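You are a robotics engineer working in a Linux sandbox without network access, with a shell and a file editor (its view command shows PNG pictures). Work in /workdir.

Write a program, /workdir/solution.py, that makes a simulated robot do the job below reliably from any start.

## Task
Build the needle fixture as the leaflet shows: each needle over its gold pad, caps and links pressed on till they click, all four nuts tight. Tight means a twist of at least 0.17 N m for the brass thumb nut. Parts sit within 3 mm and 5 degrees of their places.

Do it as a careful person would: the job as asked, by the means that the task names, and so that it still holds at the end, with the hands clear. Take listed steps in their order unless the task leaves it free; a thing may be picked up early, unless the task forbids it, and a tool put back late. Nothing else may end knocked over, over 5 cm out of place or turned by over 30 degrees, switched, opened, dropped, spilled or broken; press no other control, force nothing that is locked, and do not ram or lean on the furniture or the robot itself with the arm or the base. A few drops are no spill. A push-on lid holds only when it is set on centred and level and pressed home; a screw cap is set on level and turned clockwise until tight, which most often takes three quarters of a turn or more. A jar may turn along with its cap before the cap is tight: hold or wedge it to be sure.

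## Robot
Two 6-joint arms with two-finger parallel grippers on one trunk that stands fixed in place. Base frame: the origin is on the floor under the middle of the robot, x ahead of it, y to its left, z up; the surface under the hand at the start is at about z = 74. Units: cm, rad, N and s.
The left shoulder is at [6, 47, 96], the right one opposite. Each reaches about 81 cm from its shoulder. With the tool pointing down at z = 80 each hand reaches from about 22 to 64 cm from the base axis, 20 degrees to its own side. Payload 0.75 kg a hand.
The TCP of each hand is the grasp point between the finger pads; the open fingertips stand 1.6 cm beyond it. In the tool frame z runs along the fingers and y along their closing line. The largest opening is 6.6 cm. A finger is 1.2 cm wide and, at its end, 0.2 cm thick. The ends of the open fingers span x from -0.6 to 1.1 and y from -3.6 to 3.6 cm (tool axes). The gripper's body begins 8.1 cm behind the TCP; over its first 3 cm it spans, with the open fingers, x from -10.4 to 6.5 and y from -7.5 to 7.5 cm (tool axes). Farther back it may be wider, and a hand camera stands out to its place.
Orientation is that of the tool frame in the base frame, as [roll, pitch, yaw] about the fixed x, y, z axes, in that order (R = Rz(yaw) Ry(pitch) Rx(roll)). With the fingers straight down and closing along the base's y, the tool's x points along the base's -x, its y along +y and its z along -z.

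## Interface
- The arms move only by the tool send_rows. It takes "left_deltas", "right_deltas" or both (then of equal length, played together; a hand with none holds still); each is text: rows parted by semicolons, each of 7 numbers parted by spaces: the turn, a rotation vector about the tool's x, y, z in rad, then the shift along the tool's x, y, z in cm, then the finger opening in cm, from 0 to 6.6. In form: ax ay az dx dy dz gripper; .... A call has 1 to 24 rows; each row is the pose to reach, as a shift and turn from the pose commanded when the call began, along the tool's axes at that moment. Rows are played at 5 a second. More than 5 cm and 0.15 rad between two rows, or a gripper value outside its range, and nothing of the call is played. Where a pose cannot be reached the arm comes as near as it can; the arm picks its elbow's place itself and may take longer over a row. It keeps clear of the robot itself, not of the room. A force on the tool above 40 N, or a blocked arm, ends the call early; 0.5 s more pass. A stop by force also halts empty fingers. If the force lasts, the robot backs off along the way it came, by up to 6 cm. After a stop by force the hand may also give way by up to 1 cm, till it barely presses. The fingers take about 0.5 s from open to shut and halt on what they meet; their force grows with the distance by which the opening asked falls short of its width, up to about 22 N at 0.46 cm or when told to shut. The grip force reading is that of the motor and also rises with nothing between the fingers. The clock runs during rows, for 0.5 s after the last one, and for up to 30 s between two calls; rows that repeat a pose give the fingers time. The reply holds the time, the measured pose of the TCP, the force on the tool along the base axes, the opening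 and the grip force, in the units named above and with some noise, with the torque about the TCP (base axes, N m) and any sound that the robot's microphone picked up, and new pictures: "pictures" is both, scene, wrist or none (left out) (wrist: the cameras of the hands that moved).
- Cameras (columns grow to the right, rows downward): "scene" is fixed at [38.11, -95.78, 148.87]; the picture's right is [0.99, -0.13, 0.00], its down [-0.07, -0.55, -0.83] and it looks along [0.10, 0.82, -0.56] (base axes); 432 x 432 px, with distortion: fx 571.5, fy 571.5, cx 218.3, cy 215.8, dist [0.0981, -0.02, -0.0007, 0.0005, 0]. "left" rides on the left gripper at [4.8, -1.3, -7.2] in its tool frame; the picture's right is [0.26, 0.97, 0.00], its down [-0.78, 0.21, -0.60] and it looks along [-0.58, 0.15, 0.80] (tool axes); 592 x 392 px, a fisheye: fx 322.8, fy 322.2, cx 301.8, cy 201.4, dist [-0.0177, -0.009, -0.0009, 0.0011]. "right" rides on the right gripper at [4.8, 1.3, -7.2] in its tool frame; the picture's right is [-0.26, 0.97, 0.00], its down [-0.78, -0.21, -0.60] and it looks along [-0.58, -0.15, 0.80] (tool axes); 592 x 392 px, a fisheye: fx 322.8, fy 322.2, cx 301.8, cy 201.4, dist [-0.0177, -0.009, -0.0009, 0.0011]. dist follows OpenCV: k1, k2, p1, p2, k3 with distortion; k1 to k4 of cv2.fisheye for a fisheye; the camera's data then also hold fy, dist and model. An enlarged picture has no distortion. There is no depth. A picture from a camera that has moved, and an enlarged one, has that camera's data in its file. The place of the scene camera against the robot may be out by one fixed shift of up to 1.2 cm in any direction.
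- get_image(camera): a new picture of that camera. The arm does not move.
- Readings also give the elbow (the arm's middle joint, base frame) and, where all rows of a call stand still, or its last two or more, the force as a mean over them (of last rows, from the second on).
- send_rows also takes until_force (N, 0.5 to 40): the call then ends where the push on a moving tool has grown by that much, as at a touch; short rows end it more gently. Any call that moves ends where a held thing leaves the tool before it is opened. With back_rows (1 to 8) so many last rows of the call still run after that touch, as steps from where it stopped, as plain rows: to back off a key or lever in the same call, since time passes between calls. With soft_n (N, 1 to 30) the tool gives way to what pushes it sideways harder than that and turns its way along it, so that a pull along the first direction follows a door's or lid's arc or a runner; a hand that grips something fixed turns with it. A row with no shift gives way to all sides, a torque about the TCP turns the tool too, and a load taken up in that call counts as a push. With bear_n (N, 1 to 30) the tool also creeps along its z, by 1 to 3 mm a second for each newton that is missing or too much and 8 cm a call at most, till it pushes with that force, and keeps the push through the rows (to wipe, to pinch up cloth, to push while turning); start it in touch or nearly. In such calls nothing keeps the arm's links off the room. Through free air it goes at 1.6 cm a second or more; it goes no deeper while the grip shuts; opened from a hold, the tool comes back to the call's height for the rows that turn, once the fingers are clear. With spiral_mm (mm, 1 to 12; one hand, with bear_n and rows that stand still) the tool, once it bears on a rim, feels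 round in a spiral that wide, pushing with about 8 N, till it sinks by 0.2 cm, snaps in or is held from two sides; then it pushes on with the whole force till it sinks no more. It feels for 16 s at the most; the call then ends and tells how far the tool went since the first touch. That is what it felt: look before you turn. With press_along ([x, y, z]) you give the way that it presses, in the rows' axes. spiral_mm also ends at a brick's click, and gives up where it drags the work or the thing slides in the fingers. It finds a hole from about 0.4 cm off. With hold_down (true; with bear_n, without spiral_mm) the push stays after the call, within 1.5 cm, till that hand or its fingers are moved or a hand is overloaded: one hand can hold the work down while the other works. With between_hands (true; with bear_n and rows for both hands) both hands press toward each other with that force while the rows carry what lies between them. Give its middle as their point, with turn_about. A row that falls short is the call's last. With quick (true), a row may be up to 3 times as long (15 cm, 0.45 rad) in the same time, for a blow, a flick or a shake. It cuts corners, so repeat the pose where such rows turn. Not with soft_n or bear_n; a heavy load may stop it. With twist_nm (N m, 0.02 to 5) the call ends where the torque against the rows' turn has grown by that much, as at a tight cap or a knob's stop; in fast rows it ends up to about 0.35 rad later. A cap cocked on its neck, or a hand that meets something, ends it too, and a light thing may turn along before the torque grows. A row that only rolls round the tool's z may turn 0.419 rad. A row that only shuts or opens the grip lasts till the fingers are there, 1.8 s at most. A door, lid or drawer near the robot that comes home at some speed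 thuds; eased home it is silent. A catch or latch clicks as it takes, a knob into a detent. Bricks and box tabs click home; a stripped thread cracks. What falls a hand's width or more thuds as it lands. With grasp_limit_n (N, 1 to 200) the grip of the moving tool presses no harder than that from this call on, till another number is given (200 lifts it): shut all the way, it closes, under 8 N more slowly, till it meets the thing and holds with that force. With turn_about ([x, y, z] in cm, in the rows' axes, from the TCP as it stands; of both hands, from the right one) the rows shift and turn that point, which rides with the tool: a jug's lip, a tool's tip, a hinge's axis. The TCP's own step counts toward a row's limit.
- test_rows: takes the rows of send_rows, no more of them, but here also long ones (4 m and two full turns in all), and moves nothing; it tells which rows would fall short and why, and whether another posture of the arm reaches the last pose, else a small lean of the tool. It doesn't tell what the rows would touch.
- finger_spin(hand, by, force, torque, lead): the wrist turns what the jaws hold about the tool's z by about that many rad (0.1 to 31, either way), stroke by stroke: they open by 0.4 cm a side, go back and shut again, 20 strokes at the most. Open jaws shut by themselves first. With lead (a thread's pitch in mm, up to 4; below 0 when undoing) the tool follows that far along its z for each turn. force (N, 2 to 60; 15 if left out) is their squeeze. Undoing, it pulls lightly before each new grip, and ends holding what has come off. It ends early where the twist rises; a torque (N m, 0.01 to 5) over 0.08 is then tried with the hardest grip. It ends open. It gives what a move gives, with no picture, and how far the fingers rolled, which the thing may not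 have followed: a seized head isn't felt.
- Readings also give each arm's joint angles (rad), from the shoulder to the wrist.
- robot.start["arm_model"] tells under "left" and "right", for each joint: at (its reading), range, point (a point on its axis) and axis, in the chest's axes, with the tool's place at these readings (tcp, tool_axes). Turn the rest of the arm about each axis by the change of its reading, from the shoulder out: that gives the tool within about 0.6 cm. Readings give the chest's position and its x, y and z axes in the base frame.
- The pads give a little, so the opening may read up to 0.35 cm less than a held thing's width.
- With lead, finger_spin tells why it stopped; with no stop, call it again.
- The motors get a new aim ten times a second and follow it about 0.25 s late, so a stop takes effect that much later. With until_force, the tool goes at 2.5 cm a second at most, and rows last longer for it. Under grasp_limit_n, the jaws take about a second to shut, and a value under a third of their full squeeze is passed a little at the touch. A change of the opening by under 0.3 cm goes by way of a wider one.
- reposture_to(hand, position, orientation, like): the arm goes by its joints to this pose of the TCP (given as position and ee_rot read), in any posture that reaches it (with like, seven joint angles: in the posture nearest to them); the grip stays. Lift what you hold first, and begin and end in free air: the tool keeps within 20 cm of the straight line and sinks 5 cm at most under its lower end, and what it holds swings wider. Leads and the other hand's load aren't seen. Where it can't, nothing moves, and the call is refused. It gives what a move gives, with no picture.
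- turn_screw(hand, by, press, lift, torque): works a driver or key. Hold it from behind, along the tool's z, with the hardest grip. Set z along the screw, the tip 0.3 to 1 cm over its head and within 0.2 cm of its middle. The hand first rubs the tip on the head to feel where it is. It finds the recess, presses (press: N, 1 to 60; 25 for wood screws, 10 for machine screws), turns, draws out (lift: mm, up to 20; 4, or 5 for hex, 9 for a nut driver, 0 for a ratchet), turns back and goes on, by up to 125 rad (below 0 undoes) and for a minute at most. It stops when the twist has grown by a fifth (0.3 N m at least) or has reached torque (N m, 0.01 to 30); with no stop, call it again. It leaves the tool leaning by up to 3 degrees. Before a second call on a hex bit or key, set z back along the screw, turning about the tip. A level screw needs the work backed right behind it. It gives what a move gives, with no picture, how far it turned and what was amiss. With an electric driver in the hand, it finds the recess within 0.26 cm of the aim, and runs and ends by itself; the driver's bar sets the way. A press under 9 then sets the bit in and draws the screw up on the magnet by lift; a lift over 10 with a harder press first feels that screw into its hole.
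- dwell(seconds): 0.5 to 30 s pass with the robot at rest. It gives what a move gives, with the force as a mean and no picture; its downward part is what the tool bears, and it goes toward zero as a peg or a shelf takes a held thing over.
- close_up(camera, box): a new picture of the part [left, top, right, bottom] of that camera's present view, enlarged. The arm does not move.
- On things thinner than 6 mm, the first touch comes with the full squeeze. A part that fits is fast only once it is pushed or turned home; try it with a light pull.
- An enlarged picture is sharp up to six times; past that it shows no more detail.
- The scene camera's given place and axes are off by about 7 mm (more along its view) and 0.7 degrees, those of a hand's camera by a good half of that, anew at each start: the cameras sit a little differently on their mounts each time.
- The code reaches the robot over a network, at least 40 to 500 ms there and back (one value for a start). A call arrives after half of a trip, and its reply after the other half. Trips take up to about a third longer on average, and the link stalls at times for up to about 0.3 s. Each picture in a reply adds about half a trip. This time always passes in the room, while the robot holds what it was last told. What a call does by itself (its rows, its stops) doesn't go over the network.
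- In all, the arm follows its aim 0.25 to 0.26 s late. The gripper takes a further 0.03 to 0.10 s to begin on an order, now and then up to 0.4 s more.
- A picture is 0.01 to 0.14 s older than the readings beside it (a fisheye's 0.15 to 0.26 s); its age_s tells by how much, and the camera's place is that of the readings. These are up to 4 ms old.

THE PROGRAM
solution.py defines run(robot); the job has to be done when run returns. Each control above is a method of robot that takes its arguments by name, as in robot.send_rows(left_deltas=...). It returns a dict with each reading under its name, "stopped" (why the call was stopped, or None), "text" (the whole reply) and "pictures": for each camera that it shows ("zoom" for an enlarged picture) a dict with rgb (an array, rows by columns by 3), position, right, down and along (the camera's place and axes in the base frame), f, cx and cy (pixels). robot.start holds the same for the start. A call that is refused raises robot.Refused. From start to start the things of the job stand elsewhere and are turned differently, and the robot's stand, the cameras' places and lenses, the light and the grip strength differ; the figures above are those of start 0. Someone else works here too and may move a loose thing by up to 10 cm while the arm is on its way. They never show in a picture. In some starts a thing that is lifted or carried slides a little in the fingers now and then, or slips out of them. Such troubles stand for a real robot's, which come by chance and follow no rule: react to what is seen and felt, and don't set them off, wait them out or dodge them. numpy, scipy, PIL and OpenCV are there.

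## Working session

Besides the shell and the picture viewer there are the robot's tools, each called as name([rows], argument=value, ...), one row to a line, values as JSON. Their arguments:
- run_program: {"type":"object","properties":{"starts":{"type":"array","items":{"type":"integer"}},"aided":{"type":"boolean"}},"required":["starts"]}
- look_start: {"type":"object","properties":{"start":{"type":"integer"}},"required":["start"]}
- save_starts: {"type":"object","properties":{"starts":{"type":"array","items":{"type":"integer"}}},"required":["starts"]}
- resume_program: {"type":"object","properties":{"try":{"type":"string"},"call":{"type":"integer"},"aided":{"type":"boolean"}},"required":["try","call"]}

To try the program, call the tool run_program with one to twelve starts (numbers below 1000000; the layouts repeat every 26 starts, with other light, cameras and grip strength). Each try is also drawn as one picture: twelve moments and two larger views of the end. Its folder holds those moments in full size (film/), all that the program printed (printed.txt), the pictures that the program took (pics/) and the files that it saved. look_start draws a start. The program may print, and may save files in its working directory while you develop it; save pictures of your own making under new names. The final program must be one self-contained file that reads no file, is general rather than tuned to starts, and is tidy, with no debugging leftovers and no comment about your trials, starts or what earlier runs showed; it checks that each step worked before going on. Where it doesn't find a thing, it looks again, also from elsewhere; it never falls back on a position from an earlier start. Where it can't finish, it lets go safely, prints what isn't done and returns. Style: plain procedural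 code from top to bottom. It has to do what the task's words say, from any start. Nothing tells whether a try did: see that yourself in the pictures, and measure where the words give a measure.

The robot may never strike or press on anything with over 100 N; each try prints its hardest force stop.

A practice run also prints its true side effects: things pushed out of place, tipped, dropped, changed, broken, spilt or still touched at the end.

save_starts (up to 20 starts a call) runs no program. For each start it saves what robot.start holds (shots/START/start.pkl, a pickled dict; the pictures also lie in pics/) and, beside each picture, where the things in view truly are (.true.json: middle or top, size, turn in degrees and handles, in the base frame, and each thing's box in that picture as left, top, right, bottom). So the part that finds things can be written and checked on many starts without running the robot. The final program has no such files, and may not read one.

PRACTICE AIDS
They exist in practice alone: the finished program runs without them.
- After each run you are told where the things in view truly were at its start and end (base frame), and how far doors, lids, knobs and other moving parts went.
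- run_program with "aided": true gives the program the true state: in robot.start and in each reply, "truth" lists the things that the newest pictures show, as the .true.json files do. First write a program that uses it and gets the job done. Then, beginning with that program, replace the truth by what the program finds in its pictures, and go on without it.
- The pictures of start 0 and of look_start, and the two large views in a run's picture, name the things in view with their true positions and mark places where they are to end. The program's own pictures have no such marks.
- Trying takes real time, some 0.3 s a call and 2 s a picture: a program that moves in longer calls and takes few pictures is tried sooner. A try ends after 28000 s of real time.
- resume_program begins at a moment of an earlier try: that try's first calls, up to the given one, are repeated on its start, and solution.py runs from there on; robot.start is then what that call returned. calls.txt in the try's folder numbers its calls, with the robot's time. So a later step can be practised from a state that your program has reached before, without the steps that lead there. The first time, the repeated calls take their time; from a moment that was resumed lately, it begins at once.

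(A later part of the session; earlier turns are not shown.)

```bash
cd /workdir; cat src/50_shapes.py src/57_stock.py
```

```text
# ---------------------------------------------------------------- shapes

def circle(x, y, z, radius):
    angle = np.linspace(0, 2 * np.pi, int(np.clip(radius * 40, 4, 48)), endpoint=False)
    return np.c_[x + radius * np.cos(angle), y + radius * np.sin(angle), z + 0 * angle,
                 -np.sin(angle), np.cos(angle), 0 * angle]


def rectangle(x, y, z, half_x, half_y):
    corners = [(x + i * half_x, y + j * half_y, z) for i, j in ((1, 1), (-1, 1), (-1, -1), (1, -1), (1, 1))]
    return np.concatenate([line(a, b, 0.25, 0.1) for a, b in zip(corners, corners[1:])])


@cache
def outline(mark):
    return circle(*mark) if len(mark) == 4 else rectangle(*mark)


def solid_edges(solid, eye):
    x, y, bottom, top, *size = solid
    if len(size) == 1:
        toward = np.arctan2(eye[1] - y, eye[0] - x)
        spread = np.arccos(min(1.0, size[0] / (np.hypot(eye[0] - x, eye[1] - y) + 1e-9)))
        posts = [(x + size[0] * np.cos(a), y + size[0] * np.sin(a)) for a in (toward + spread, toward - spread)]
    else:
        posts = [(x + i * size[0], y + j * size[1]) for i in (-1, 1) for j in (-1, 1)]
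    side_on = np.hypot(eye[0] - x, eye[1] - y) / np.linalg.norm(eye - [x, y, top])
    edges = [line((*post, bottom), (*post, top), 0.15 / side_on, 0.1) for post in posts if (top - bottom) * side_on > 0.3]
    return np.concatenate(edges + [outline((x, y, z, *size)) for z in (top, bottom)])


def hidden(points, eye, solids, grow=-0.02):
    """Which points lie behind or in one of the solids, seen from eye."""
    way = eye - points
    way[np.abs(way) < 1e-9] = 1e-9
    out = np.zeros(len(points), bool)
    for x, y, bottom, top, *size in solids:
        at = points - [x, y, (bottom + top) / 2]
        half = np.array([size[0], size[-1], (top - bottom) / 2]) + grow
        ends = np.array([(-half - at) / way, (half - at) / way])
        enter, leave = ends.min(axis=0).max(axis=1), ends.max(axis=0).min(axis=1)
        if len(size) == 1:
            a, b = (way[:, :2] ** 2).sum(axis=1), (way[:, :2] * at[:, :2]).sum(axis=1)
            root = np.sqrt(np.maximum(b * b - a * ((at[:, :2] ** 2).sum(axis=1) - half[0] ** 2), 0))
            enter, leave = np.maximum(enter, (-b - root) / a), np.minimum(leave, (-b + root) / a)
        out |= np.maximum(enter, 0) < leave
    return out


def edges_from(shape, pose, eye):
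    """Points with directions on those edges of a shape at pose that can be seen from eye."""
    eye = apply(inv(pose), eye)
    edges = np.concatenate([solid_edges(solid, eye) for solid in shape["solids"]]
                           + [outline(mark) for mark in shape["marks"]])
    edges = edges[~hidden(edges[:, :3], eye, shape["solids"])]
    return np.c_[apply(pose, edges[:, :3]), edges[:, 3:] @ pose[:3, :3].T]


@cache
def filling(solid, share, spacing):
    """Points that fill the inner share of a solid."""
    x, y, bottom, top, *size = solid
    half = np.array([size[0], size[-1], (top - bottom) / 2]) * share
    points = np.stack(np.meshgrid(*[np.linspace(-h, h, int(2 * h / spacing) + 2) for h in half]), axis=3).reshape(-1, 3)
    if len(size) == 1:
        points[:, :2] *= np.minimum(1, half[0] / (np.linalg.norm(points[:, :2], axis=1, keepdims=True) + 1e-9))
    return points + [x, y, (bottom + top) / 2]


def body_of(shape, spacing=0.4):
    return np.concatenate([filling(solid, 1.0, spacing) for solid in shape["solids"]])


def core_of(shape):
    """Points that show in the shape's own colour from any side."""
    bulky = [solid for solid in shape["solids"] if solid[-1] > 0.25]
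    return np.concatenate([filling(solid, 0.7, 1.0) for solid in bulky])


def middle_of(shape):
    body = body_of(shape, 20.0)
    return (body.min(axis=0) + body.max(axis=0)) / 2


def radius_of(shape):
    return np.linalg.norm(body_of(shape) - middle_of(shape), axis=1).max()


def run_on(shape, pose, edges):
    """The shape's lengthwise edges drawn on past its ends, where none should show."""
    axis, ends = pose[:3, 0], body_of(shape)[:, 0]
    long = edges[np.abs(edges[:, 3:] @ axis) > 0.999]
    moved = np.concatenate([long + np.r_[way * 0.4 * np.ptp(ends) * axis, 0, 0, 0] for way in (-1, 1)])
    along = (moved[:, :3] - pose[:3, 3]) @ axis
    return moved[((along < ends.min() - 0.3) | (along > ends.max() + 0.3)) & (shape["period"] > 0)]


def resting(shape, rest):
    """The shape's pose as it lies on or over the table, its middle over the origin."""
    T = frame(R=rot([0, rest[1], 0]) @ rot([rest[0], 0, 0]))
    middle = apply(T, middle_of(shape))
    return shifted(T, [-middle[0], -middle[1], TABLE + rest[2] - apply(T, body_of(shape))[:, 2].min()])


# ---------------------------------------------------------------- a shape's place in pictures

def likeness(image, colour):
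    """From 1 where the picture has that colour to 0 where it clearly has not; black is judged against what is round it."""
    red, green, blue = np.log(image.astype(np.float32) + 10).transpose(2, 0, 1)
    bright = np.maximum(np.maximum(red, green), blue)
    if colour == "black":
        bright -= max(0.0, np.percentile(bright, 70) - 5.0)
    values = (red - green, blue - green, bright)
    off = sum(np.abs(np.clip(value, low, high) - value) for value, (low, high) in zip(values, COLOURS[colour]))
    return np.clip(1 - off / 0.12, 0, 1)


def edge_field(image):
    """Each pixel's edge as a vector at twice its angle, of a length that saturates at 1."""
    level = np.sqrt(cv2.GaussianBlur(image.astype(np.float32), (0, 0), 0.6) + 20)
    du, dv = cv2.Sobel(level, -1, 1, 0), cv2.Sobel(level, -1, 0, 1)
    field = np.dstack([(du * du - dv * dv).sum(axis=2), 2 * (du * dv).sum(axis=2)])
    strength = np.linalg.norm(field, axis=2, keepdims=True)
    return field / (strength + (1.0 + 2.0 * np.sqrt(np.percentile(strength, 30))) ** 2)


def doubled(directions):
    """What edge_field shows along lines that run in these directions."""
    angle = 2 * np.arctan2(directions[:, 1], directions[:, 0])
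    return -np.c_[np.cos(angle), np.sin(angle)]


def balanced(expected):
    """Weights that add up to 1 and keep edges of one direction from outvoting the rest."""
    weights = np.exp(6 * (expected @ expected.T - 1)).sum(axis=1) ** -0.7
    return weights / weights.sum()


def evidence(view, colour):
    """Edges and colour in one picture, blank where fingers are."""
    layers = np.dstack([edge_field(view["rgb"]), likeness(view["rgb"], colour) - 0.5])
    return (layers * (view["clear"] > 0.008)[..., None]).astype(np.float32)


def spot(view, shape, rest, centre, radius):
    """Likely poses of a shape that rests so, within radius of centre, each with a score."""
    pose = resting(shape, rest)
    edges = edges_from(shape, pose, np.array([0.01, 0.01, 1000.0]))
    blanks = run_on(shape, pose, edges)
    scale = np.clip(32 / radius_of(shape), 5, 8)
    half = int(radius_of(shape) * scale) + 2
    low = np.asarray(centre)[:2] - radius - half / scale
    _, pixels = from_above(view, low, low + 2 * (radius + half / scale), np.median(edges[:, 2]), scale)
    shrink = np.median(np.linalg.norm(np.diff(pixels[::8], axis=1), axis=2))
    flat = {"rgb": sample(softened(view, 0.4 * shrink), pixels), "clear": sample(view["clear"], pixels)}
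    layers = cv2.GaussianBlur(evidence(flat, shape["colour"]), (0, 0), 0.7)
    rows, columns = np.nonzero(layers[half:-half, half:-half, 2] > 0.2)
    if len(rows) < 12:
        return []
    first = np.maximum([rows.min() - half, columns.min() - half], 0)
    layers = layers[first[0]:rows.max() + 3 * half, first[1]:columns.max() + 3 * half]
    size = [fft.next_fast_len(n, real=True) for n in layers.shape[:2]]
    spectrum = fft.rfft2(layers.transpose(2, 0, 1), size)
    period = shape["period"] if rest[0] % np.pi == 0 and rest[1] % np.pi == 0 else 2 * np.pi
    score = np.zeros(np.subtract(layers.shape[:2], 2 * half), np.float32)
    turn = score.copy()
    core, weights = apply(pose, core_of(shape)), balanced(doubled(edges[:, 3:]))
    for yaw in np.linspace(0, period, int(period * radius_of(shape) * scale / 2.2) + 1, endpoint=False):
        R, kernel = rot_z(yaw), np.zeros((2 * half + 1, 2 * half + 1, 3), np.float32)
        expected = np.c_[doubled((edges[:, 3:] @ R.T)[:, 1::-1]), np.zeros(len(edges))]
        for points, values in ((edges[:, :3], expected * weights[:, None]), (core, np.array([0, 0, 0.3 / len(core)]))):
            i, j = half - np.round((points @ R.T)[:, :2] * scale).astype(int).T
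            np.add.at(kernel, (i, j), values)
        match = fft.irfft2((spectrum * fft.rfft2(kernel.transpose(2, 0, 1), size)).sum(axis=0), size)
        match = match[2 * half:len(layers), 2 * half:layers.shape[1]]
        turn[match > score] = yaw
        score = np.maximum(score, match)
    found = []
    for i, j in np.argwhere((score == cv2.dilate(score, np.ones((7, 7)))) & (score > 0.38)):
        R = rot_z(turn[i, j])
        spots = ((blanks[:, :3] @ R.T)[:, :2] * scale + [i + half, j + half])[:, ::-1]
        found.append((score[i, j] - running_on(layers, spots, (blanks[:, 3:] @ R.T)[:, 1::-1]),
                      flat_frame(*(low + (first + [i, j] + half) / scale), 0, turn[i, j]) @ pose))
    return found


def running_on(layers, pixels, directions):
    """The penalty for edges of the shape's colour that show along these blank lines."""
    if not len(pixels):
        return 0.0
    seen = sample(layers, pixels[None])[0]
    coloured = np.clip(0.25 + 2.5 * (seen[:, 2] > -0.2).mean(), 0, 1)
    return 0.5 * coloured * max(0.0, (seen[:, :2] * doubled(directions)).sum(axis=1).mean())


def pixel_motion(view, points, centre):
    """Pixels of points, and how they move with a shift and a turn about centre."""
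    pixels = project(view, points)
    by_shift = np.stack([project(view, points + 1e-3 * e) - pixels for e in np.eye(3)], axis=2) / 1e-3
    return pixels, np.concatenate([by_shift, np.cross((points - centre)[:, None], by_shift)], axis=2)


def nudged(pose, centre, step):
    R = rot(step[3:])
    return frame(centre + R @ (pose[:3, 3] - centre) + step[:3], R @ pose[:3, :3])


def agreement(cut, layers, shape, pose, steps):
    """How well edges and colour agree with the shape at each of some steps away from pose."""
    centre = apply(pose, middle_of(shape))
    edges = edges_from(shape, pose, cut["frame"][:3, 3])
    pixels, motion = pixel_motion(cut, np.r_[edges[:, :3], apply(pose, core_of(shape))], centre)
    count = len(edges)
    expected = doubled((motion[:count, :, :3] @ edges[:, 3:, None])[..., 0])
    seen = sample(layers, pixels + (steps @ motion.reshape(-1, 6).T).reshape(len(steps), -1, 2))
    clear = shown(cut, pixels, 0.008)
    weights = balanced(expected)
    return ((seen[:, :count, :2] * expected).sum(axis=2) @ weights / max(clear[:count] @ weights, cut["least"]),
            seen[:, count:, 2].sum(axis=1) / max(clear[count:].sum(), 0.4 * (len(pixels) - count)) + 0.5)


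def hunt(cuts, shape, pose, spread, blurs=(3.0, 3.0, 2.0, 1.2, 1.2, 0.6), count=250):
    """A random search that closes in on the pose that agrees best; spread may be a matrix."""
    root = np.diag(spread) if np.ndim(spread) == 1 else spread
    for blur in blurs:
        steps = RANDOM.normal(size=(count, len(root))) @ root
        steps[0] = 0
        score = 0
        for cut in cuts:
            if blur not in cut:
                cut[blur] = cv2.GaussianBlur(cut["layers"], (0, 0), blur)
            edges, colour = agreement(cut, cut[blur], shape, pose, steps)
            score = score + edges + 0.25 * colour
        best = steps[np.argsort(-score)[:count // 14]]
        step = best[:count // 40].mean(axis=0)
        pose = nudged(pose, apply(pose, middle_of(shape)), step)
        root = np.linalg.qr(np.r_[(best - step) / np.sqrt(len(best)), 0.3 * root], mode="r")
    return pose


def fit(cuts, shape, pose, prior, spread, reaches=(5, 3, 2, 2)):
    """Lays the shape's edges on those of the pictures, within spread of the pose prior; spread may be a matrix."""
    middle, root = middle_of(shape), np.diag(spread) if np.ndim(spread) == 1 else spread
    for reach in reaches:
        centre = apply(pose, middle)
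        off = np.r_[centre - apply(prior, middle), rot_vector(pose[:3, :3] @ prior[:3, :3].T)] @ np.linalg.pinv(root)
        rows, gaps = [], []
        for cut in cuts:
            edges = edges_from(shape, pose, cut["frame"][:3, 3])
            found_at, across, found = find_edges(cut, edges, reach)
            pixels, motion = pixel_motion(cut, edges[:, :3], centre)
            found &= shown(cut, pixels, 0.008)
            rows.append((across[:, None] @ motion)[found, 0] @ root.T)
            gaps.append(((found_at - pixels) * across).sum(axis=1)[found])
        rows, gaps, step = np.concatenate(rows), np.concatenate(gaps), np.zeros(len(root))
        for _ in range(4):
            weight = 2.0 / np.sqrt((1 + ((gaps - rows @ step) / (reach / 4)) ** 2) * (1 + len(gaps) / len(cuts)))
            step = np.linalg.lstsq(np.r_[rows * weight[:, None], np.eye(len(root))], np.r_[gaps * weight, -off], rcond=None)[0]
        pose = nudged(pose, centre, step @ root)
    return pose


def cuts_around(views, shape, pose, extra, scale):
    cuts = [cut_out(view, apply(pose, middle_of(shape)), radius_of(shape) + extra, scale) for view in views]
    return [dict(cut, layers=evidence(cut, shape["colour"])) for cut in cuts]


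def rate(cuts, shape, pose):
    """The share of the shape's edges, and of its colour, that the pictures show."""
    return np.mean([agreement(cut, cut["layers"], shape, pose, np.zeros((1, 6))) for cut in cuts], axis=0)[:, 0]


def merit_of(views, kind, pose):
    """How sure it is that a part lies at pose: its edges and colour show, end where it ends, and it is borne."""
    shape = SHAPES[kind]
    cuts = cuts_around(views, shape, pose, 0.8 * radius_of(shape), np.clip(100 / radius_of(shape), 18, 30))
    shares = np.array([rate([cut], shape, pose) for cut in cuts])
    merit = shares[:, 0].mean() - 0.8 * max(0.0, 0.5 - shares[:, 1].max())
    for cut in cuts:
        blanks = run_on(shape, pose, edges_from(shape, pose, cut["frame"][:3, 3]))
        pixels = project(cut, blanks[:, :3])
        merit -= running_on(cut["layers"], pixels, project(cut, blanks[:, :3] + 0.01 * blanks[:, 3:]) - pixels) / len(cuts)
    lowest = apply(pose, body_of(shape))[:, 2].min() - TABLE
    steep = abs(pose[2, 0]) - 0.72 if "arm" in kind else 0.0
    return merit - 0.2 * max(0.0, -0.5 - lowest, lowest - 5.5, 5 * steep)


def rolled(pose, angle):
    """A needle arm's pose turned about its bar."""
    return pose @ frame((0, 0, 0.44), rot([angle, 0, 0])) @ frame((0, 0, -0.44))


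def wrong_way_up(view, shape, pose):
    """Whether the view shows a needle on an arm's upper face, or none on its lower face."""
    root = shape["solids"][2][0]
    way = apply(inv(pose), view["frame"][:3, 3]) - [root, 0, 0.44]
    x, y = np.mgrid[-1.3:0.11:0.05, -0.12:0.13:0.04].reshape(2, -1)
    pixels = project(view, apply(pose, np.c_[root + x, y, np.full(x.size, 0.44 + 0.42 * np.sign(way[2]))]))
    if abs(way[2]) < 0.7 * np.linalg.norm(way) or not shown(view, pixels).all():
        return False
    level = np.log(sample(softened(view, 0.04 * view["f"] / np.linalg.norm(way)), pixels[None])[0] + 10.0)
    blotch = np.percentile(np.abs(level - np.median(level, axis=0)).max(axis=1)[x > -0.15], 70)
    note("    blotch %.2f up %.2f" % (blotch, way[2] / np.linalg.norm(way)))  #D
    return blotch > 0.2 if way[2] > 0 else blotch < 0.1


def best_of(cuts, shape, poses):
    return max(poses, key=lambda pose: rate(cuts, shape, pose) @ [1, 0.3])


def make_out(views, kind, guesses, slack, depth=0.0, tilt=0.0):
    """The pose of a part that agrees best with the views, from some guesses."""
    shape = SHAPES[kind]
    scale = np.clip(75 / radius_of(shape), 14, 28)
    cuts = cuts_around(views, shape, guesses[0], 2.5 * slack + depth + 1.0, scale)
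    turn = 0.08 if shape["period"] or lean_of(guesses[0]) > 0.3 else 0.0
    search = np.array([slack, slack, depth, tilt, tilt, turn])
    rough = best_of(cuts, shape, [hunt(cuts, shape, guess, search) for guess in guesses])
    cuts = cuts_around(views, shape, rough, 0.4, 1.6 * scale)
    return fit(cuts, shape, rough, guesses[0], search * [10, 10, 2, 2, 2, 5] + [0, 0, 0.07, 0.003, 0.003, 0])


def make_out_arm(views, kind, guess, rolls):
    """The same for a needle arm, which may lie at any height and slant and on any side."""
    shape = SHAPES[kind]
    middle = apply(guess, middle_of(shape))
    back = (views[0]["frame"][:3, 3] - middle) / (views[0]["frame"][2, 3] - middle[2])
    cuts = cuts_around(views, shape, guess, 3.0, 11)
    search = np.r_[np.diag([0.3, 0.3, 0.1, 0.2, 0.2, 0.08]), [np.r_[0.5 * back, 0, 0, 0]]]
    flipped = nudged(guess, middle, np.array([0, 0, 0, 0, 0, np.pi]))
    starts = [shifted(pose, height * back) for pose in (guess, flipped) for height in (0.0, 1.0)]
    rough = best_of(cuts, shape, [hunt(cuts, shape, start, search) for start in starts])
    cuts = cuts_around(views, shape, rough, 1.6, 22)
    poses = []
    for angle in np.linspace(0, 2 * np.pi, rolls, endpoint=False):
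        search = np.r_[np.diag([0.12, 0.12, 0.12, 0.03, 0.03, 0.02]), [np.r_[0, 0, 0, 0.25 * rough[:3, 0]]]]
        pose = hunt(cuts, shape, rolled(rough, angle), search, (3.0, 2.0, 1.2, 0.6))
        poses.append(fit(cuts, shape, pose, pose, np.array([1, 1, 1, 0.3, 0.3, 0.3])))
    doubts = [0.08 * sum(wrong_way_up(cut, shape, pose) for cut in cuts) - 0.02 * pose[2, 2] for pose in poses]
    return poses[np.argmax([rate(cuts, shape, pose) @ [1, 0.3] for pose in poses] - np.array(doubts))]


# ---------------------------------------------------------------- the loose parts

def place_of(part):
    return apply(part["pose"], middle_of(SHAPES[part["kind"]]))


def box_round(centre, radius):
    return np.asarray(centre) + radius * np.r_[np.eye(3), -np.eye(3)]


def look_at(robot, arm, part, extra):
    return look(robot, arm, box_round(place_of(part), radius_of(SHAPES[part["kind"]]) + extra))


def over_plate(plate, points, extra=0.0):
    return (np.abs(apply(inv(plate), points)[..., :2]) < PLATE_HALF + extra).all(axis=-1)


def others_than(bench, part):
    return [other for other in bench["parts"] if other is not part]


def lacking(bench, kind):
    return sum(part["kind"] == kind for part in bench["parts"] + bench["fitted"]) < SHAPES[kind]["count"]


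def taken(bench, kind, pose):
    """Whether a known part fills the room of one at pose, or has its ring where an arm's would be."""
    rings = [part["pose"] for part in bench["parts"] if "arm" in kind and part["kind"] not in ("nest", "board")]
    core = apply(pose, core_of(SHAPES[kind]))
    known = on_base(bench, bench["plate"])[1:] + shapes_of(bench["parts"])
    return (any(np.linalg.norm((ring - pose)[:2, 3]) < 1.2 for ring in rings)
            or any((cKDTree(apply(T, body_of(shape))).query(core)[0] < 0.4).mean() > 0.4 for shape, T in known))


def views_of(views, centre, radius):
    """The views that show most of a ball, the nearest to straight above it first."""
    def fault(view):
        way = view["frame"][:3, 3] - centre
        return 3 * (1 - shown(view, project(view, box_round(centre, radius))).mean()) - way[2] / np.linalg.norm(way)
    return [view for view in sorted(views, key=fault) if fault(view) < 0.2]


def hemmed_in(bench, kind, pose):
    """The doubt about a part with no bare table round it; only the needle arms have a rack to lie on."""
    if "arm" in kind:
        return 0.0
    around = circle(0, 0, 0, radius_of(SHAPES[kind]) + 1.0)[:, :3] + apply(pose, middle_of(SHAPES[kind]))
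    return 0.6 * max(0.0, 0.45 - (bench["free"][cells_of(around)] | over_plate(bench["plate"], around)).mean())


def examine(bench, views, kind, guess, rolls):
    """A part fitted to the views near guess, with its merit."""
    if "arm" in kind:
        pose = make_out_arm(views, kind, guess, rolls)
        return {"kind": kind, "pose": pose, "merit": merit_of(views, kind, pose) - 0.08 * (len(views) == 1)}
    depth = 0.8 if over_plate(bench["plate"], apply(guess, middle_of(SHAPES[kind]))) else 0.05
    groups = [views] if depth > 0.5 else [[view] for view in views]
    poses = [make_out(group, kind, [guess], 0.3, depth, depth / 10) for group in groups]
    merits = [merit_of(group, kind, pose) for group, pose in zip(groups, poses)]
    pose = poses[np.argmax(merits)]
    return {"kind": kind, "pose": pose, "merit": 0.7 * max(merits) + 0.3 * min(merits) - hemmed_in(bench, kind, pose)}


def inspect(robot, bench, part):
    """The part as two close views show it, in whichever way it rests."""
    kind, centre = part["kind"], place_of(part)
    arm, views = call_on(robot, bench, nearest_arm(bench, centre)), []
    for lean, roll in ((0.0, 0.3), (0.35, -0.35), (0.2, 0.0)):
        if len(views) < 2 and view_from(robot, arm, centre, 23, 0.3, lean, 0.0, roll):
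            views.append(look_at(robot, arm, part, 2.0))
    if not views:
        return part
    finds = [examine(bench, views, kind, part["pose"], 4)]
    if finds[0]["merit"] < SURE and "arm" not in kind:
        for rest in SHAPES[kind]["rests"]:
            spots = sorted(spot(views[0], SHAPES[kind], rest, centre, 1.5), key=lambda item: -item[0])
            finds += [examine(bench, views, kind, pose, 4) for _, pose in spots[:1]]
    return max(finds, key=lambda find: find["merit"])


def candidates(bench, views, kind, rest, anywhere):
    """The best places for a part that rests so, each fitted to its view and to one more."""
    shape, finds, tried = SHAPES[kind], [], []
    spots = [(score - hemmed_in(bench, kind, pose), pose, view) for view in views
             for score, pose in spot(view, shape, rest, view["target"], 11)]
    for score, pose, view in sorted(spots, key=lambda item: -item[0]):
        centre = apply(pose, middle_of(shape))
        enough = sum(find["merit"] > SURE + 0.1 for find in finds) >= shape["count"]
        if enough or score < 0.4 or len(tried) >= shape["count"] + (9 if anywhere else 4):
            break
        if (all(np.linalg.norm((centre - other)[:2]) > 0.3 * radius_of(shape) + 0.7 for other in tried)
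                and (anywhere or not over_plate(bench["plate"], centre, -1.0)) and not taken(bench, kind, pose)):
            tried.append(centre)
            second = views_of([other for other in views if other is not view], centre, 0.8 * radius_of(shape))[:1]
            finds.append(examine(bench, [view] + second, kind, pose, 1 if lean_of(pose) < 1 else 2))
    return finds


def take_stock(robot, bench, views, kind, anywhere, least):
    """Adds the parts of a kind that the views show, trying the likeliest rest first and looking closer when in doubt."""
    finds, looks = [], 0
    for rest in SHAPES[kind]["rests"] + [None]:
        if rest and lacking(bench, kind):
            finds = sorted(finds + candidates(bench, views, kind, rest, anywhere), key=lambda find: -find["merit"])
        while finds and finds[0]["merit"] > (LIKELY if rest else 0.38) and lacking(bench, kind) and looks < 6:
            find = finds.pop(0)
            before = find  #D
            if not taken(bench, kind, find["pose"]) and (find["merit"] < SURE or "arm" in kind):
                find, looks = inspect(robot, bench, find), looks + 1
                note("inspect %s %.2f -> %.2f" % (kind, before["merit"], find["merit"]), place_of(find).round(1), "lean %.0f" % np.degrees(lean_of(find["pose"])))  #D
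            if find["merit"] > least and not taken(bench, kind, find["pose"]):
                bench["parts"].append(find)


def survey(robot, bench, targets, kinds, turn=0.0, anywhere=False, least=FOUND):
    """Looks down on each target, maps the table there and looks for what is lacking of these kinds."""
    TAG[0] = "survey"  #D
    views = []
    for target in targets:
        arm = call_on(robot, bench, nearest_arm(bench, target))
        view = look_down(robot, arm, target, turn)
        if view is not None:
            note_table(bench, view, arm["table"])
            views.append(view)
    TAG[0] = "inspect"  #D
    for kind in kinds:
        take_stock(robot, bench, views, kind, anywhere, least)
    note_clutter(bench)


def search(robot, bench, kind):
    """Looks for a lacking part where it was last seen, round that place, and all over the table; at last a faint one will do."""
    everywhere = apply(bench["first plate"], np.c_[SURVEY, np.zeros(len(SURVEY))])
    rounds = [(everywhere, 0.4, FOUND), (everywhere + [4, -5, 0], -0.4, FAINT)]
    if kind in bench["last seen"]:
        last = bench["last seen"][kind]
        rounds = [(last + [[0, -4, 0], [0, 4, 0]], 0.0, FOUND),
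                  (last + [[8, 8, 0], [8, -8, 0], [-8, -8, 0], [-8, 8, 0]], 0.5, FOUND)] + rounds
    known = len(bench["parts"])
    for targets, turn, least in rounds:
        if len(bench["parts"]) == known:
            note("search", kind, len(targets))  #D
            survey(robot, bench, targets, [kind], turn, True, least)
    return len(bench["parts"]) > known


def lose(bench, part):
    """Strikes off a part that isn't where it was thought to be, so that it is looked for next."""
    bench["parts"] = others_than(bench, part)
    bench["last seen"][part["kind"]] = place_of(part)
    bench["lost"].append(part["kind"])


def lying_on(bench, part):
    """A part that lies on this one, or None."""
    mine = heights(shapes_of([part]))
    for other in others_than(bench, part):
        if "arm" in other["kind"] and place_of(other)[2] > place_of(part)[2]:
            if ((heights(shapes_of([other])) > 0) & (mine > 0)).sum() > 3:
                return other
    return None
```

```bash
cd /workdir; cat src/40_calibrate.py src/80_drag.py; cat dev/w7.py dev/w8.py; cat dev/n.sh
```

```text
# ---------------------------------------------------------------- the base as a measure

def find_dots(view, scale=30):
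    """Bright dots on the blue plate, for a view whose frame is given in the base's axes."""
    low, high = -PLATE_HALF - 1.5, PLATE_HALF + 1.5
    image, pixels = from_above(view, low, high, 0, scale)
    light = image[..., 0] * np.float32(0.6) + image[..., 1] * np.float32(0.4)
    blob = cv2.GaussianBlur(light, (0, 0), 1.5) - cv2.GaussianBlur(light, (0, 0), 3.5)
    light = cv2.GaussianBlur(light, (0, 0), 1.2)
    ring = cv2.circle(np.zeros((13, 13), np.uint8), (6, 6), 6, 1, 1)
    ground = cv2.medianBlur(image, 15).astype(int)
    dot = ((blob == cv2.dilate(blob, np.ones((5, 5)))) & (blob > 2) & (light - cv2.dilate(light, ring) > 6)
           & (ground[..., 2] > ground[..., 0] + 15) & inside(view, pixels))
    i, j = np.nonzero(dot[1:-1, 1:-1])
    i, j = i + 1, j + 1
    di = (blob[i + 1, j] - blob[i - 1, j]) / (4 * blob[i, j] - 2 * blob[i + 1, j] - 2 * blob[i - 1, j] + 1e-6)
    dj = (blob[i, j + 1] - blob[i, j - 1]) / (4 * blob[i, j] - 2 * blob[i, j + 1] - 2 * blob[i, j - 1] + 1e-6)
    points = np.c_[low[0] + (i + di) / scale, low[1] + (j + dj) / scale, np.zeros(len(i))]
    return points, project(view, points)


def match_dots(points, slack, turns, scales):
    """The pairs of seen and printed dots that most agree on one shift."""
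    best = (np.zeros(0, int), np.zeros(0, int))
    middle = points.mean(axis=0)
    for turn in turns:
        for scale in scales:
            shifts = (DOTS[None] - (scale * (points - middle) @ rot_z(turn).T + middle)[:, None])[..., :2]
            i, j = np.nonzero(np.abs(shifts).max(axis=2) < slack)
            if len(i) <= len(best[0]):
                continue
            tree = cKDTree(shifts[i, j])
            agree = tree.query_ball_point(tree.data[tree.query_ball_point(tree.data, 0.13, return_length=True).argmax()], 0.16)
            if len(agree) > len(best[0]):
                best = (i[agree], j[agree])
    return best


def sight_plate(view, plate, rough=False):
    """The camera's frame in the base's axes, measured from the dots, with its information; or None."""
    prior = T = inv(plate) @ view["frame"]
    spread = np.repeat([2.0, 0.08] if rough else [0.5, 0.01], 3)
    points, pixels = find_dots(seen_from(view, T))
    if len(points) < 6:
        return None
    if rough:
        i, j = match_dots(points, 3.0, np.radians(np.arange(-9, 9.1, 1.5)), (0.92, 0.96, 1.0, 1.04, 1.08))
    else:
        i, j = match_dots(points, 0.7, np.radians([0, -1, 1]), (1.0,))
    for tolerance in (0.3, 0.2, 0.12, 0.08) if rough else (0.15, 0.08):
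        if len(i) < 6:
            return None

        def miss(x):
            moved = T @ step_frame(x)
            error = project(seen_from(view, moved), DOTS[j]) - pixels[i]
            return error.ravel() / 0.3, frame_step(inv(prior) @ moved) / spread

        x, information = solve(miss, np.zeros(6), 30 * tolerance, rounds=5)
        T = T @ step_frame(x)
        points, pixels = find_dots(seen_from(view, T)) if rough else (points, pixels)
        if not len(points):
            return None
        gaps = np.linalg.norm(project(seen_from(view, T), DOTS)[None] - pixels[:, None], axis=2)
        size = view["f"] / np.linalg.norm(points - T[:3, 3], axis=1)
        i = np.nonzero(gaps.min(axis=1) < tolerance * size)[0]
        j = gaps.argmin(axis=1)[i]
    if len(i) < (18 if rough else 7):
        return None
    return {"frame": T, "information": information, "count": len(i), "read": view["read"], "q": view["q"]}


def refit(bench, arm, move_plate):
    """Fits the arm's errors, and the base's place if asked, to all the arm's sights of the base."""
    plate = bench["plate"]
    sights = arm["sights"][:12] + arm["sights"][12:][-12:]
    joints = [read_joints(arm, s["read"] @ inv(arm["mount"]), s["q"]) for s in sights]
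    weights = [np.linalg.cholesky(inv(inv(s["information"]) + np.diag(ARM_NOISE ** 2))).T for s in sights]
    count = len(ERROR_SPREAD)

    def placed(x):
        return plate @ flat_frame(x[count], x[count + 1], 0, x[count + 2])

    def miss(x):
        parts = []
        for sight, q, weight in zip(sights, joints, weights):
            where = placed(x) if sight["plate"] is plate else sight["plate"]
            parts.append(weight @ frame_step(inv(where @ sight["frame"]) @ true_camera(arm, q, x[:count])))
        return np.concatenate(parts), np.r_[x[:count] / ERROR_SPREAD, x[count:] / (3.0 if move_plate else 1e-4)]

    x, _ = solve(miss, np.r_[arm["errors"], 0, 0, 0], 8.0, rounds=4 if len(sights) < 5 else 2)
    arm["errors"] = x[:count]
    plate[:] = placed(x)
    arm["reach"] = upright_reach(arm, plate[:3, 3])


def find_plate(views):
    """The base's rough frame: the place and turn at which a plate covers the most blue."""
    low, high, scale = np.array([20, -50]), np.array([85, 50]), 2
    blue = 0
    for view in views:
        image, pixels = from_above(view, low, high, PLATE_TOP, scale)
        r, g, b = image.astype(int).transpose(2, 0, 1)
        blue = blue + shown(view, pixels) * np.where((b > 1.6 * r + 10) & (b > 1.15 * g), 1.0, -0.4)
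    blue = np.clip(blue, -0.4, 1).astype(np.float32)
    best = (0.3, None)
    for yaw in np.radians(np.arange(-88, 90, 4)):
        x, y = np.mgrid[-30:31, -30:31] / scale
        local = np.abs(np.stack([x, y], axis=2) @ rot_z(yaw)[:2, :2])
        within = (local < PLATE_HALF).all(axis=2)
        rim = (local < PLATE_HALF + 1.5).all(axis=2) & ~within
        score = cv2.filter2D(blue, -1, ((within * 1.0 - rim) / within.sum()).astype(np.float32))
        if score.max() > best[0]:
            i, j = np.unravel_index(score.argmax(), score.shape)
            best = (score.max(), flat_frame(low[0] + i / scale, low[1] + j / scale, PLATE_TOP, yaw))
    return best[1]


def plate_corners(plate, extra=0.0, z=0.0):
    x, y = PLATE_HALF + extra
    return apply(plate, [[x, y, z], [-x, y, z], [-x, -y, z], [x, -y, z]])


# ---------------------------------------------------------------- the fingers as a measure

def measure_fingers(arm, view):
    """Finds the fingertips' frame against the camera from the outline of the open fingers."""
    view = dict(view, smooth=softened(view, 0.8))
    edges = []
    for side in (-1, 1):
        near, far, outer, back, front = finger_points(FINGER_OUTLINE, side, view["width"])
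        edges += [line(near, far, 0.06), line(outer, (outer + back) / 2, 0.08), line(far, front, 0.12)]
    edges = np.concatenate(edges)
    nominal = inv(frame(TIP_IN_TOOL)) @ arm["mount"]
    dark = cv2.GaussianBlur(np.log(view["smooth"].mean(axis=2) + 10), (0, 0), 3.0)
    centres = np.array([finger_points([[0, 0.3, -1.0]], np.sign(e[1]), view["width"])[0] for e in edges])

    def contrast(shift):
        own = seen_from(view, shifted(nominal, shift))
        pixels = project(own, edges[:, :3])
        along = project(own, edges[:, :3] + 0.01 * edges[:, 3:]) - pixels
        across = along[:, ::-1] * [-1, 1] / np.linalg.norm(along, axis=1, keepdims=True)
        across *= np.sign(((pixels - project(own, centres)) * across).sum(axis=1))[:, None]
        sides = sample(dark, np.array([pixels + 5 * across, pixels - 5 * across]))
        return np.clip(sides[0] - sides[1], -0.7, 0.7).mean()

    grid = np.mgrid[-1.2:1.3:0.2, -1.0:1.1:0.2, -1.5:1.6:0.25].reshape(3, -1).T
    T = shifted(nominal, max(grid, key=contrast))
    for reach in (14, 8, 4, 2):
        pixels, across, found = find_edges(seen_from(view, T), edges, reach)

        def miss(x):
            moved = step_frame(x) @ T
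            error = ((project(seen_from(view, moved), edges[found, :3]) - pixels[found]) * across[found]).sum(axis=1)
            off = np.r_[moved[:3, 3] - nominal[:3, 3], rot_vector(moved[:3, :3] @ nominal[:3, :3].T)]
            return error, off / np.repeat([0.6, 0.005], 3)

        x, _ = solve(miss, np.zeros(6), reach / 4)
        share = (np.abs(miss(x)[0]) < 1.0).sum() / len(edges)
        T = step_frame(x) @ T
    if share > 0.6:
        arm["tip"] = inv(T)
    return share > 0.6


# ---------------------------------------------------------------- bringing the base into reach

def upright_reach(arm, toward):
    """How far from its shoulder the arm can turn a nut."""
    heading, radii = heading_to(arm, toward), np.arange(45, 65, 0.1)
    tips = np.tile(hand_frame((0, 0, PLATE_TOP + 4.3), heading), (len(radii), 1, 1))
    tips[:, :2, 3] = arm["points"][1, :2] + radii[:, None] * [np.cos(heading), np.sin(heading)]
    return radii[margin_of(arm, rough_joints(arm, tips)) > 0.06].max()


def out_of_reach(bench, plate):
    """By how much the worst of the base's places lies beyond the better arm's reach."""
    places = apply(plate, [(*at, 0) for at in STUDS + PINS + SOCKETS])[:, :2]
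    return np.min([np.linalg.norm(places - arm["points"][1, :2], axis=1) - arm["reach"] for arm in bench["arms"]], axis=0).max()


def fits_from_afar(bench):
    """Whether the next part is one of the two wide ones, and a leaning hand can lay it on the base as that stands."""
    step = STEPS[len(bench["fitted"])]
    return step[0] in ("nest", "board") and any(fitting_costs(bench, arm, step, bench["plate"]).min() < 7 for arm in bench["arms"])


def dragged(plate, handle, shift):
    """The base's frame once a point of it is drawn on by a small shift; the rest trails behind."""
    at = apply(plate, handle)
    lever = (at - plate[:3, 3]) / np.linalg.norm(handle)
    return frame(at + shift, rot_z(np.cross(lever, shift)[2] / 18)) @ frame(-at) @ plate


def swept_by(plates):
    swept = np.zeros(MAP_SIZE, np.uint8)
    for plate in plates:
        cv2.fillConvexPoly(swept, np.transpose(cells_of(plate_corners(plate))[::-1]).astype(np.int32), 1)
    return swept > 0


def handle_for(bench, arm):
    """The frame and the grips of the corner socket on the arm's side, or of the link once that covers it."""
    for part in bench["fitted"]:
        if "link" in part["kind"] and part["goal"][1, 3] * arm["sign"] > 0:
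            return part["goal"], grips_for(part["kind"])
    return flat_frame(*SOCKETS[0 if arm["sign"] > 0 else -1], 0), grips_for("socket")


def room_round(bench, handle, parts):
    """The obstacles round a handle, without the handle itself."""
    base = {"solids": [solid for solid in BASE["solids"] if solid[:2] != tuple(handle[:2, 3])]}
    fitted = on_base(dict(bench, fitted=[part for part in bench["fitted"] if part["goal"] is not handle]), bench["plate"])[1:]
    return obstacles([(base, bench["plate"])] + fitted + shapes_of(parts), bench["clutter"])


def pull_costs(arm, handle, grips, plates, layers):
    """For each grip its cost, least with a finger behind the handle, and through how many of the frames it can pull."""
    tips = np.tile(plates[0] @ handle @ grips["frame"], (len(plates), 1, 1, 1))
    shifts = ((np.array(plates) - plates[0]) @ handle)[:, :3, 3]
    tips[..., :3, 3] += shifts[:, None]
    counts = np.cumprod(margin_of(arm, rough_joints(arm, tips)) > 0.03, axis=0).sum(axis=0)
    across = 1 - np.abs(tips[0, :, :3, 1] @ shifts[1])
    costs = hand_costs(arm, tips[0], grips, layers) + grips["cost"] + 5 * across + 2 * (counts < len(plates))
    return np.where(counts >= min(6, len(plates)), costs, np.inf), counts


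def plan_drag(bench):
    """The best straight pull on a corner of the base: its cost, the arm and the base's frames on the way."""
    passable = bench["free"].astype(np.uint8)
    passable[max(0, bench["front edge"] - int(3.0 / CELL)):bench["front edge"]] = 1
    room = cv2.distanceTransform(passable, cv2.DIST_L2, 5) * CELL
    footprints = [heights(shapes_of([part])) > 0 for part in bench["parts"]]
    ways = [(np.inf, None, None)]
    for arm in bench["arms"]:
        handle, grips = handle_for(bench, arm)
        layers = room_round(bench, handle, [])
        for angle in np.radians(np.arange(-10, 100, 4)):
            plates, way = [bench["plate"]], np.array([-np.cos(angle), arm["sign"] * np.sin(angle), 0])
            while len(plates) < 36 and out_of_reach(bench, plates[-1]) > -1.2:
                plates.append(dragged(plates[-1], handle[:3, 3], way))
            effort = pull_costs(arm, handle, grips, plates, layers)[0].min()
            while out_of_reach(bench, plates[-1]) < -0.3:
                fresh = swept_by(plates) & ~swept_by(plates[:1])
                near = widened(fresh, 1.0) > 0
                turn = abs(yaw_of(inv(bench["first plate"]) @ plates[-1]))
                cost = (effort + 0.15 * len(plates) + 4 * max(0.0, 1.2 + out_of_reach(bench, plates[-1]))
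                        + 40 * max(0.0, turn - 0.35) + sum((near & footprint).any() for footprint in footprints)
                        + 5 * max(0.0, 1.5 - room[fresh].min()) + 3 * CELL ** 2 * (room[fresh] == 0).sum())
                ways.append((cost, arm, plates))
                plates = plates[:-1]
    return min(ways, key=lambda way: way[0])


def find_base(robot, bench, arm, guess):
    """Finds the base anew, near guess first."""
    TAG[0] = "base"  #D
    call_on(robot, bench, arm)
    if not any(locate_base(robot, bench, arm, guess + shift) for shift in ([0, 0, 0], [0, -15, 0], [0, 15, 0])):
        raise LookupError("the base is not to be found")
    bench.update({"planned plate": bench["plate"], "base lost": False})


def bring_base(robot, bench):
    """Clears one part out of the base's way or, once the way is clear, draws the base into reach."""
    cost, arm, plates = plan_drag(bench)
    if not np.isfinite(cost):
        raise LookupError("the base can't be brought into reach")
    bench["planned plate"], bench["reserved"] = plates[-1], widened(swept_by(plates), 1.0) > 0
    in_way = [part for part in bench["parts"] if (bench["reserved"] & (heights(shapes_of([part])) > 0)).any()]
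    note("drag plan %.1f" % cost, arm["side"], len(plates), plates[-1][:2, 3].round(1), "%.0f" % np.degrees(yaw_of(plates[-1])), [part["kind"] for part in in_way])  #D
    if in_way:
        relay(robot, bench, max(in_way, key=lambda part: radius_of(SHAPES[part["kind"]])))
        return
    TAG[0] = "drag"  #D
    handle, grips = handle_for(bench, arm)
    costs, counts = pull_costs(arm, handle, grips, plates, room_round(bench, handle, bench["parts"]))
    if not np.isfinite(costs.min()):
        corner = (plates[0] @ handle)[:3, 3]
        relay(robot, bench, min(bench["parts"], key=lambda part: np.linalg.norm(place_of(part) - corner)))
        return
    grip, plates = grips[costs.argmin()], plates[:counts[costs.argmin()]]
    note("  pull", len(plates), "cost %.1f" % costs.min(), "lean %.0f" % np.degrees(np.pi - lean_of(grip["frame"])), "along %.2f" % abs((plates[0] @ handle @ grip["frame"])[:3, 1] @ ((plates[1] - plates[0]) @ handle)[:3, 3]))  #D
    call_on(robot, bench, arm)
    move_over(robot, arm, vantage(arm, plates[0] @ handle @ grip["frame"], 8.0, 0.0), OPEN)
    _, seen = sight_base(robot, bench, arm, apply(plates[0], handle[:3, 3] * [0.6, 0.7, 0]))
    if np.linalg.norm(((seen - plates[0]) @ handle)[:3, 3]) > 1.5:
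        return
    if not close_on(robot, arm, bench["plate"] @ handle @ grip["frame"], grip):
        raise RuntimeError("the fingers didn't get hold of the base")
    end = shifted(true_tip(arm), ((plates[-1] - plates[0]) @ handle)[:3, 3] - [0, 0, 0.3])
    bench["base lost"] = True
    try:
        glide(robot, arm, shifted(blend(true_tip(arm), end, 0.1), [0, 0, -0.25]), 0.7)
        for lag in (0.0, 1.0):
            glide(robot, arm, shifted(end, lag * miss_of(arm, end) * [1, 1, 0]), 0.7)
            note("  dragged", miss_of(arm, end).round(2), st(arm))  #D
        glide(robot, arm, true_tip(arm))
    finally:
        bench["plate"] = shifted(plates[-1], -miss_of(arm, end) * [1, 1, 0])
        bench["reserved"] = np.zeros(MAP_SIZE, bool)
        let_go(robot, arm, grip["opening"])
    find_base(robot, bench, arm, bench["plate"][:3, 3])
    calibrate(robot, bench, arm, True, 3)
    note("base at", bench["plate"][:2, 3].round(1), "%.0f" % np.degrees(yaw_of(bench["plate"])), "out %.1f" % out_of_reach(bench, bench["plate"]))  #D
from off import *
import zlib
def snap(run,call):
    d=pickle.load(open('/workdir/runs/%s/log.pkl'%run,'rb'))
    k=max(c for c in d['snap'] if c!='ready' and c<=call)
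    return d,pickle.loads(zlib.decompress(d['snap'][k]))
def draw(bench,c,R=22,S=20,pts=()):
    h=np.maximum(bench['clutter'],0); th=heights(on_base(bench,bench['plate'])+shapes_of(bench['parts']))
    im=cv2.applyColorMap((h*18).astype(np.uint8),cv2.COLORMAP_JET)[:,:,::-1].copy(); im[h==0]=230; im[(h==0)&~bench['free']]=160; im[th>0]=(90,90,90)
    i,j=cells_of(np.array(c)); r=int(R/CELL); i0,j0=max(0,i-r),max(0,j-r)
    im=cv2.resize(im[i0:i+r,j0:j+r],None,fx=S*CELL,fy=S*CELL,interpolation=cv2.INTER_NEAREST)
    for p in pts:
        u=((p[:2]-MAP_LOW)/CELL-[i0,j0])*S*CELL
        cv2.circle(im,(int(u[1]),int(u[0])),3,(255,0,255),-1); cv2.putText(im,'%.0f'%(p[2]-TABLE),(int(u[1])+3,int(u[0])),0,0.4,(0,0,0),1)
    return im
if __name__=='__main__':
  ims=[]
  for run,call,kind,calls in (('022_start2',440,'pillar',(446,453)),('022_start7',896,'nut',(899,906)),('022_start8',577,'pillar',(581,589))):
    d,bench=snap(run,call); arm=bench['arms'][0]
    part=max([p for p in bench['parts'] if p['kind']==kind],key=lambda p:place_of(p)[0])
    for c in calls:
        s=[s for s in d['sent'] if s['call']<=c][-1]
        print(run,c,s['F'],s['stopped'] and s['stopped'][:50],s['tip'][:3,3],s['tip'][:3,2],s['tip'][:3,0],s['w'])
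        ims.append(draw(bench,place_of(part),pts=apply(s['tip'],np.r_[HAND_BODY,[[0,0,0]]]),R=18,S=14))
  show(ims,3)
from w7 import *
for run,call,kind in (('022_start2',440,'pillar'),('022_start7',896,'nut'),('022_start8',577,'pillar'),('022_start8',609,'pillar')):
    d,bench=snap(run,call)
    ps=[p for p in bench['parts'] if p['kind']==kind]
    part=max(ps,key=lambda p:place_of(p)[0]*(1 if call!=609 else -1)); part.pop('failed',0)
    print(run,place_of(part),np.degrees(lean_of(part['pose'])).round(),np.degrees(np.arctan2(part['pose'][1,2],part['pose'][0,2])).round())
    layers=room_for(bench,part); free=layers.copy(); free[...,3]=-1
    g=grips_for(kind)
    for arm in bench['arms']:
        c=pick_costs(arm,part,layers); c0=pick_costs(arm,part,free)
        tips=part['pose']@g['approach']
        o=np.argsort(np.where(np.isfinite(c),c0+8*(c-c0),1e9))[:5]
        for i in list(o)+list(np.argsort(c)[:2]):
            if np.isfinite(c[i]): print('  ',arm['side'],'cost %.1f clutter %.1f'%(c[i],c[i]-c0[i]),'lean %.0f'%np.degrees(np.pi-lean_of(tips[i])),'dir %.0f'%np.degrees(np.arctan2(tips[i][1,2],tips[i][0,2])),'x',tips[i][:3,0].round(1),'margin %.2f'%margin_of(arm,rough_joints(arm,tips[i])),g['cost'][i])
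#!/bin/bash
# n.sh run/start from to [filter-out]
awk -v a=$2 -v b=$3 '$1>=a && $1<=b' /workdir/runs/${1/\//_start}/notes.txt | grep -v -E "${4:-^$}" | sed -E 's/^ *([0-9]+) +[0-9]+/\1/; s/  +/ /g; s/\[ /[/g; s/ \]/]/g; s/stopped in row//; s/\(the readings.*//; s/; the commanded pose.*//' | cut -c1-${W:-150}
```

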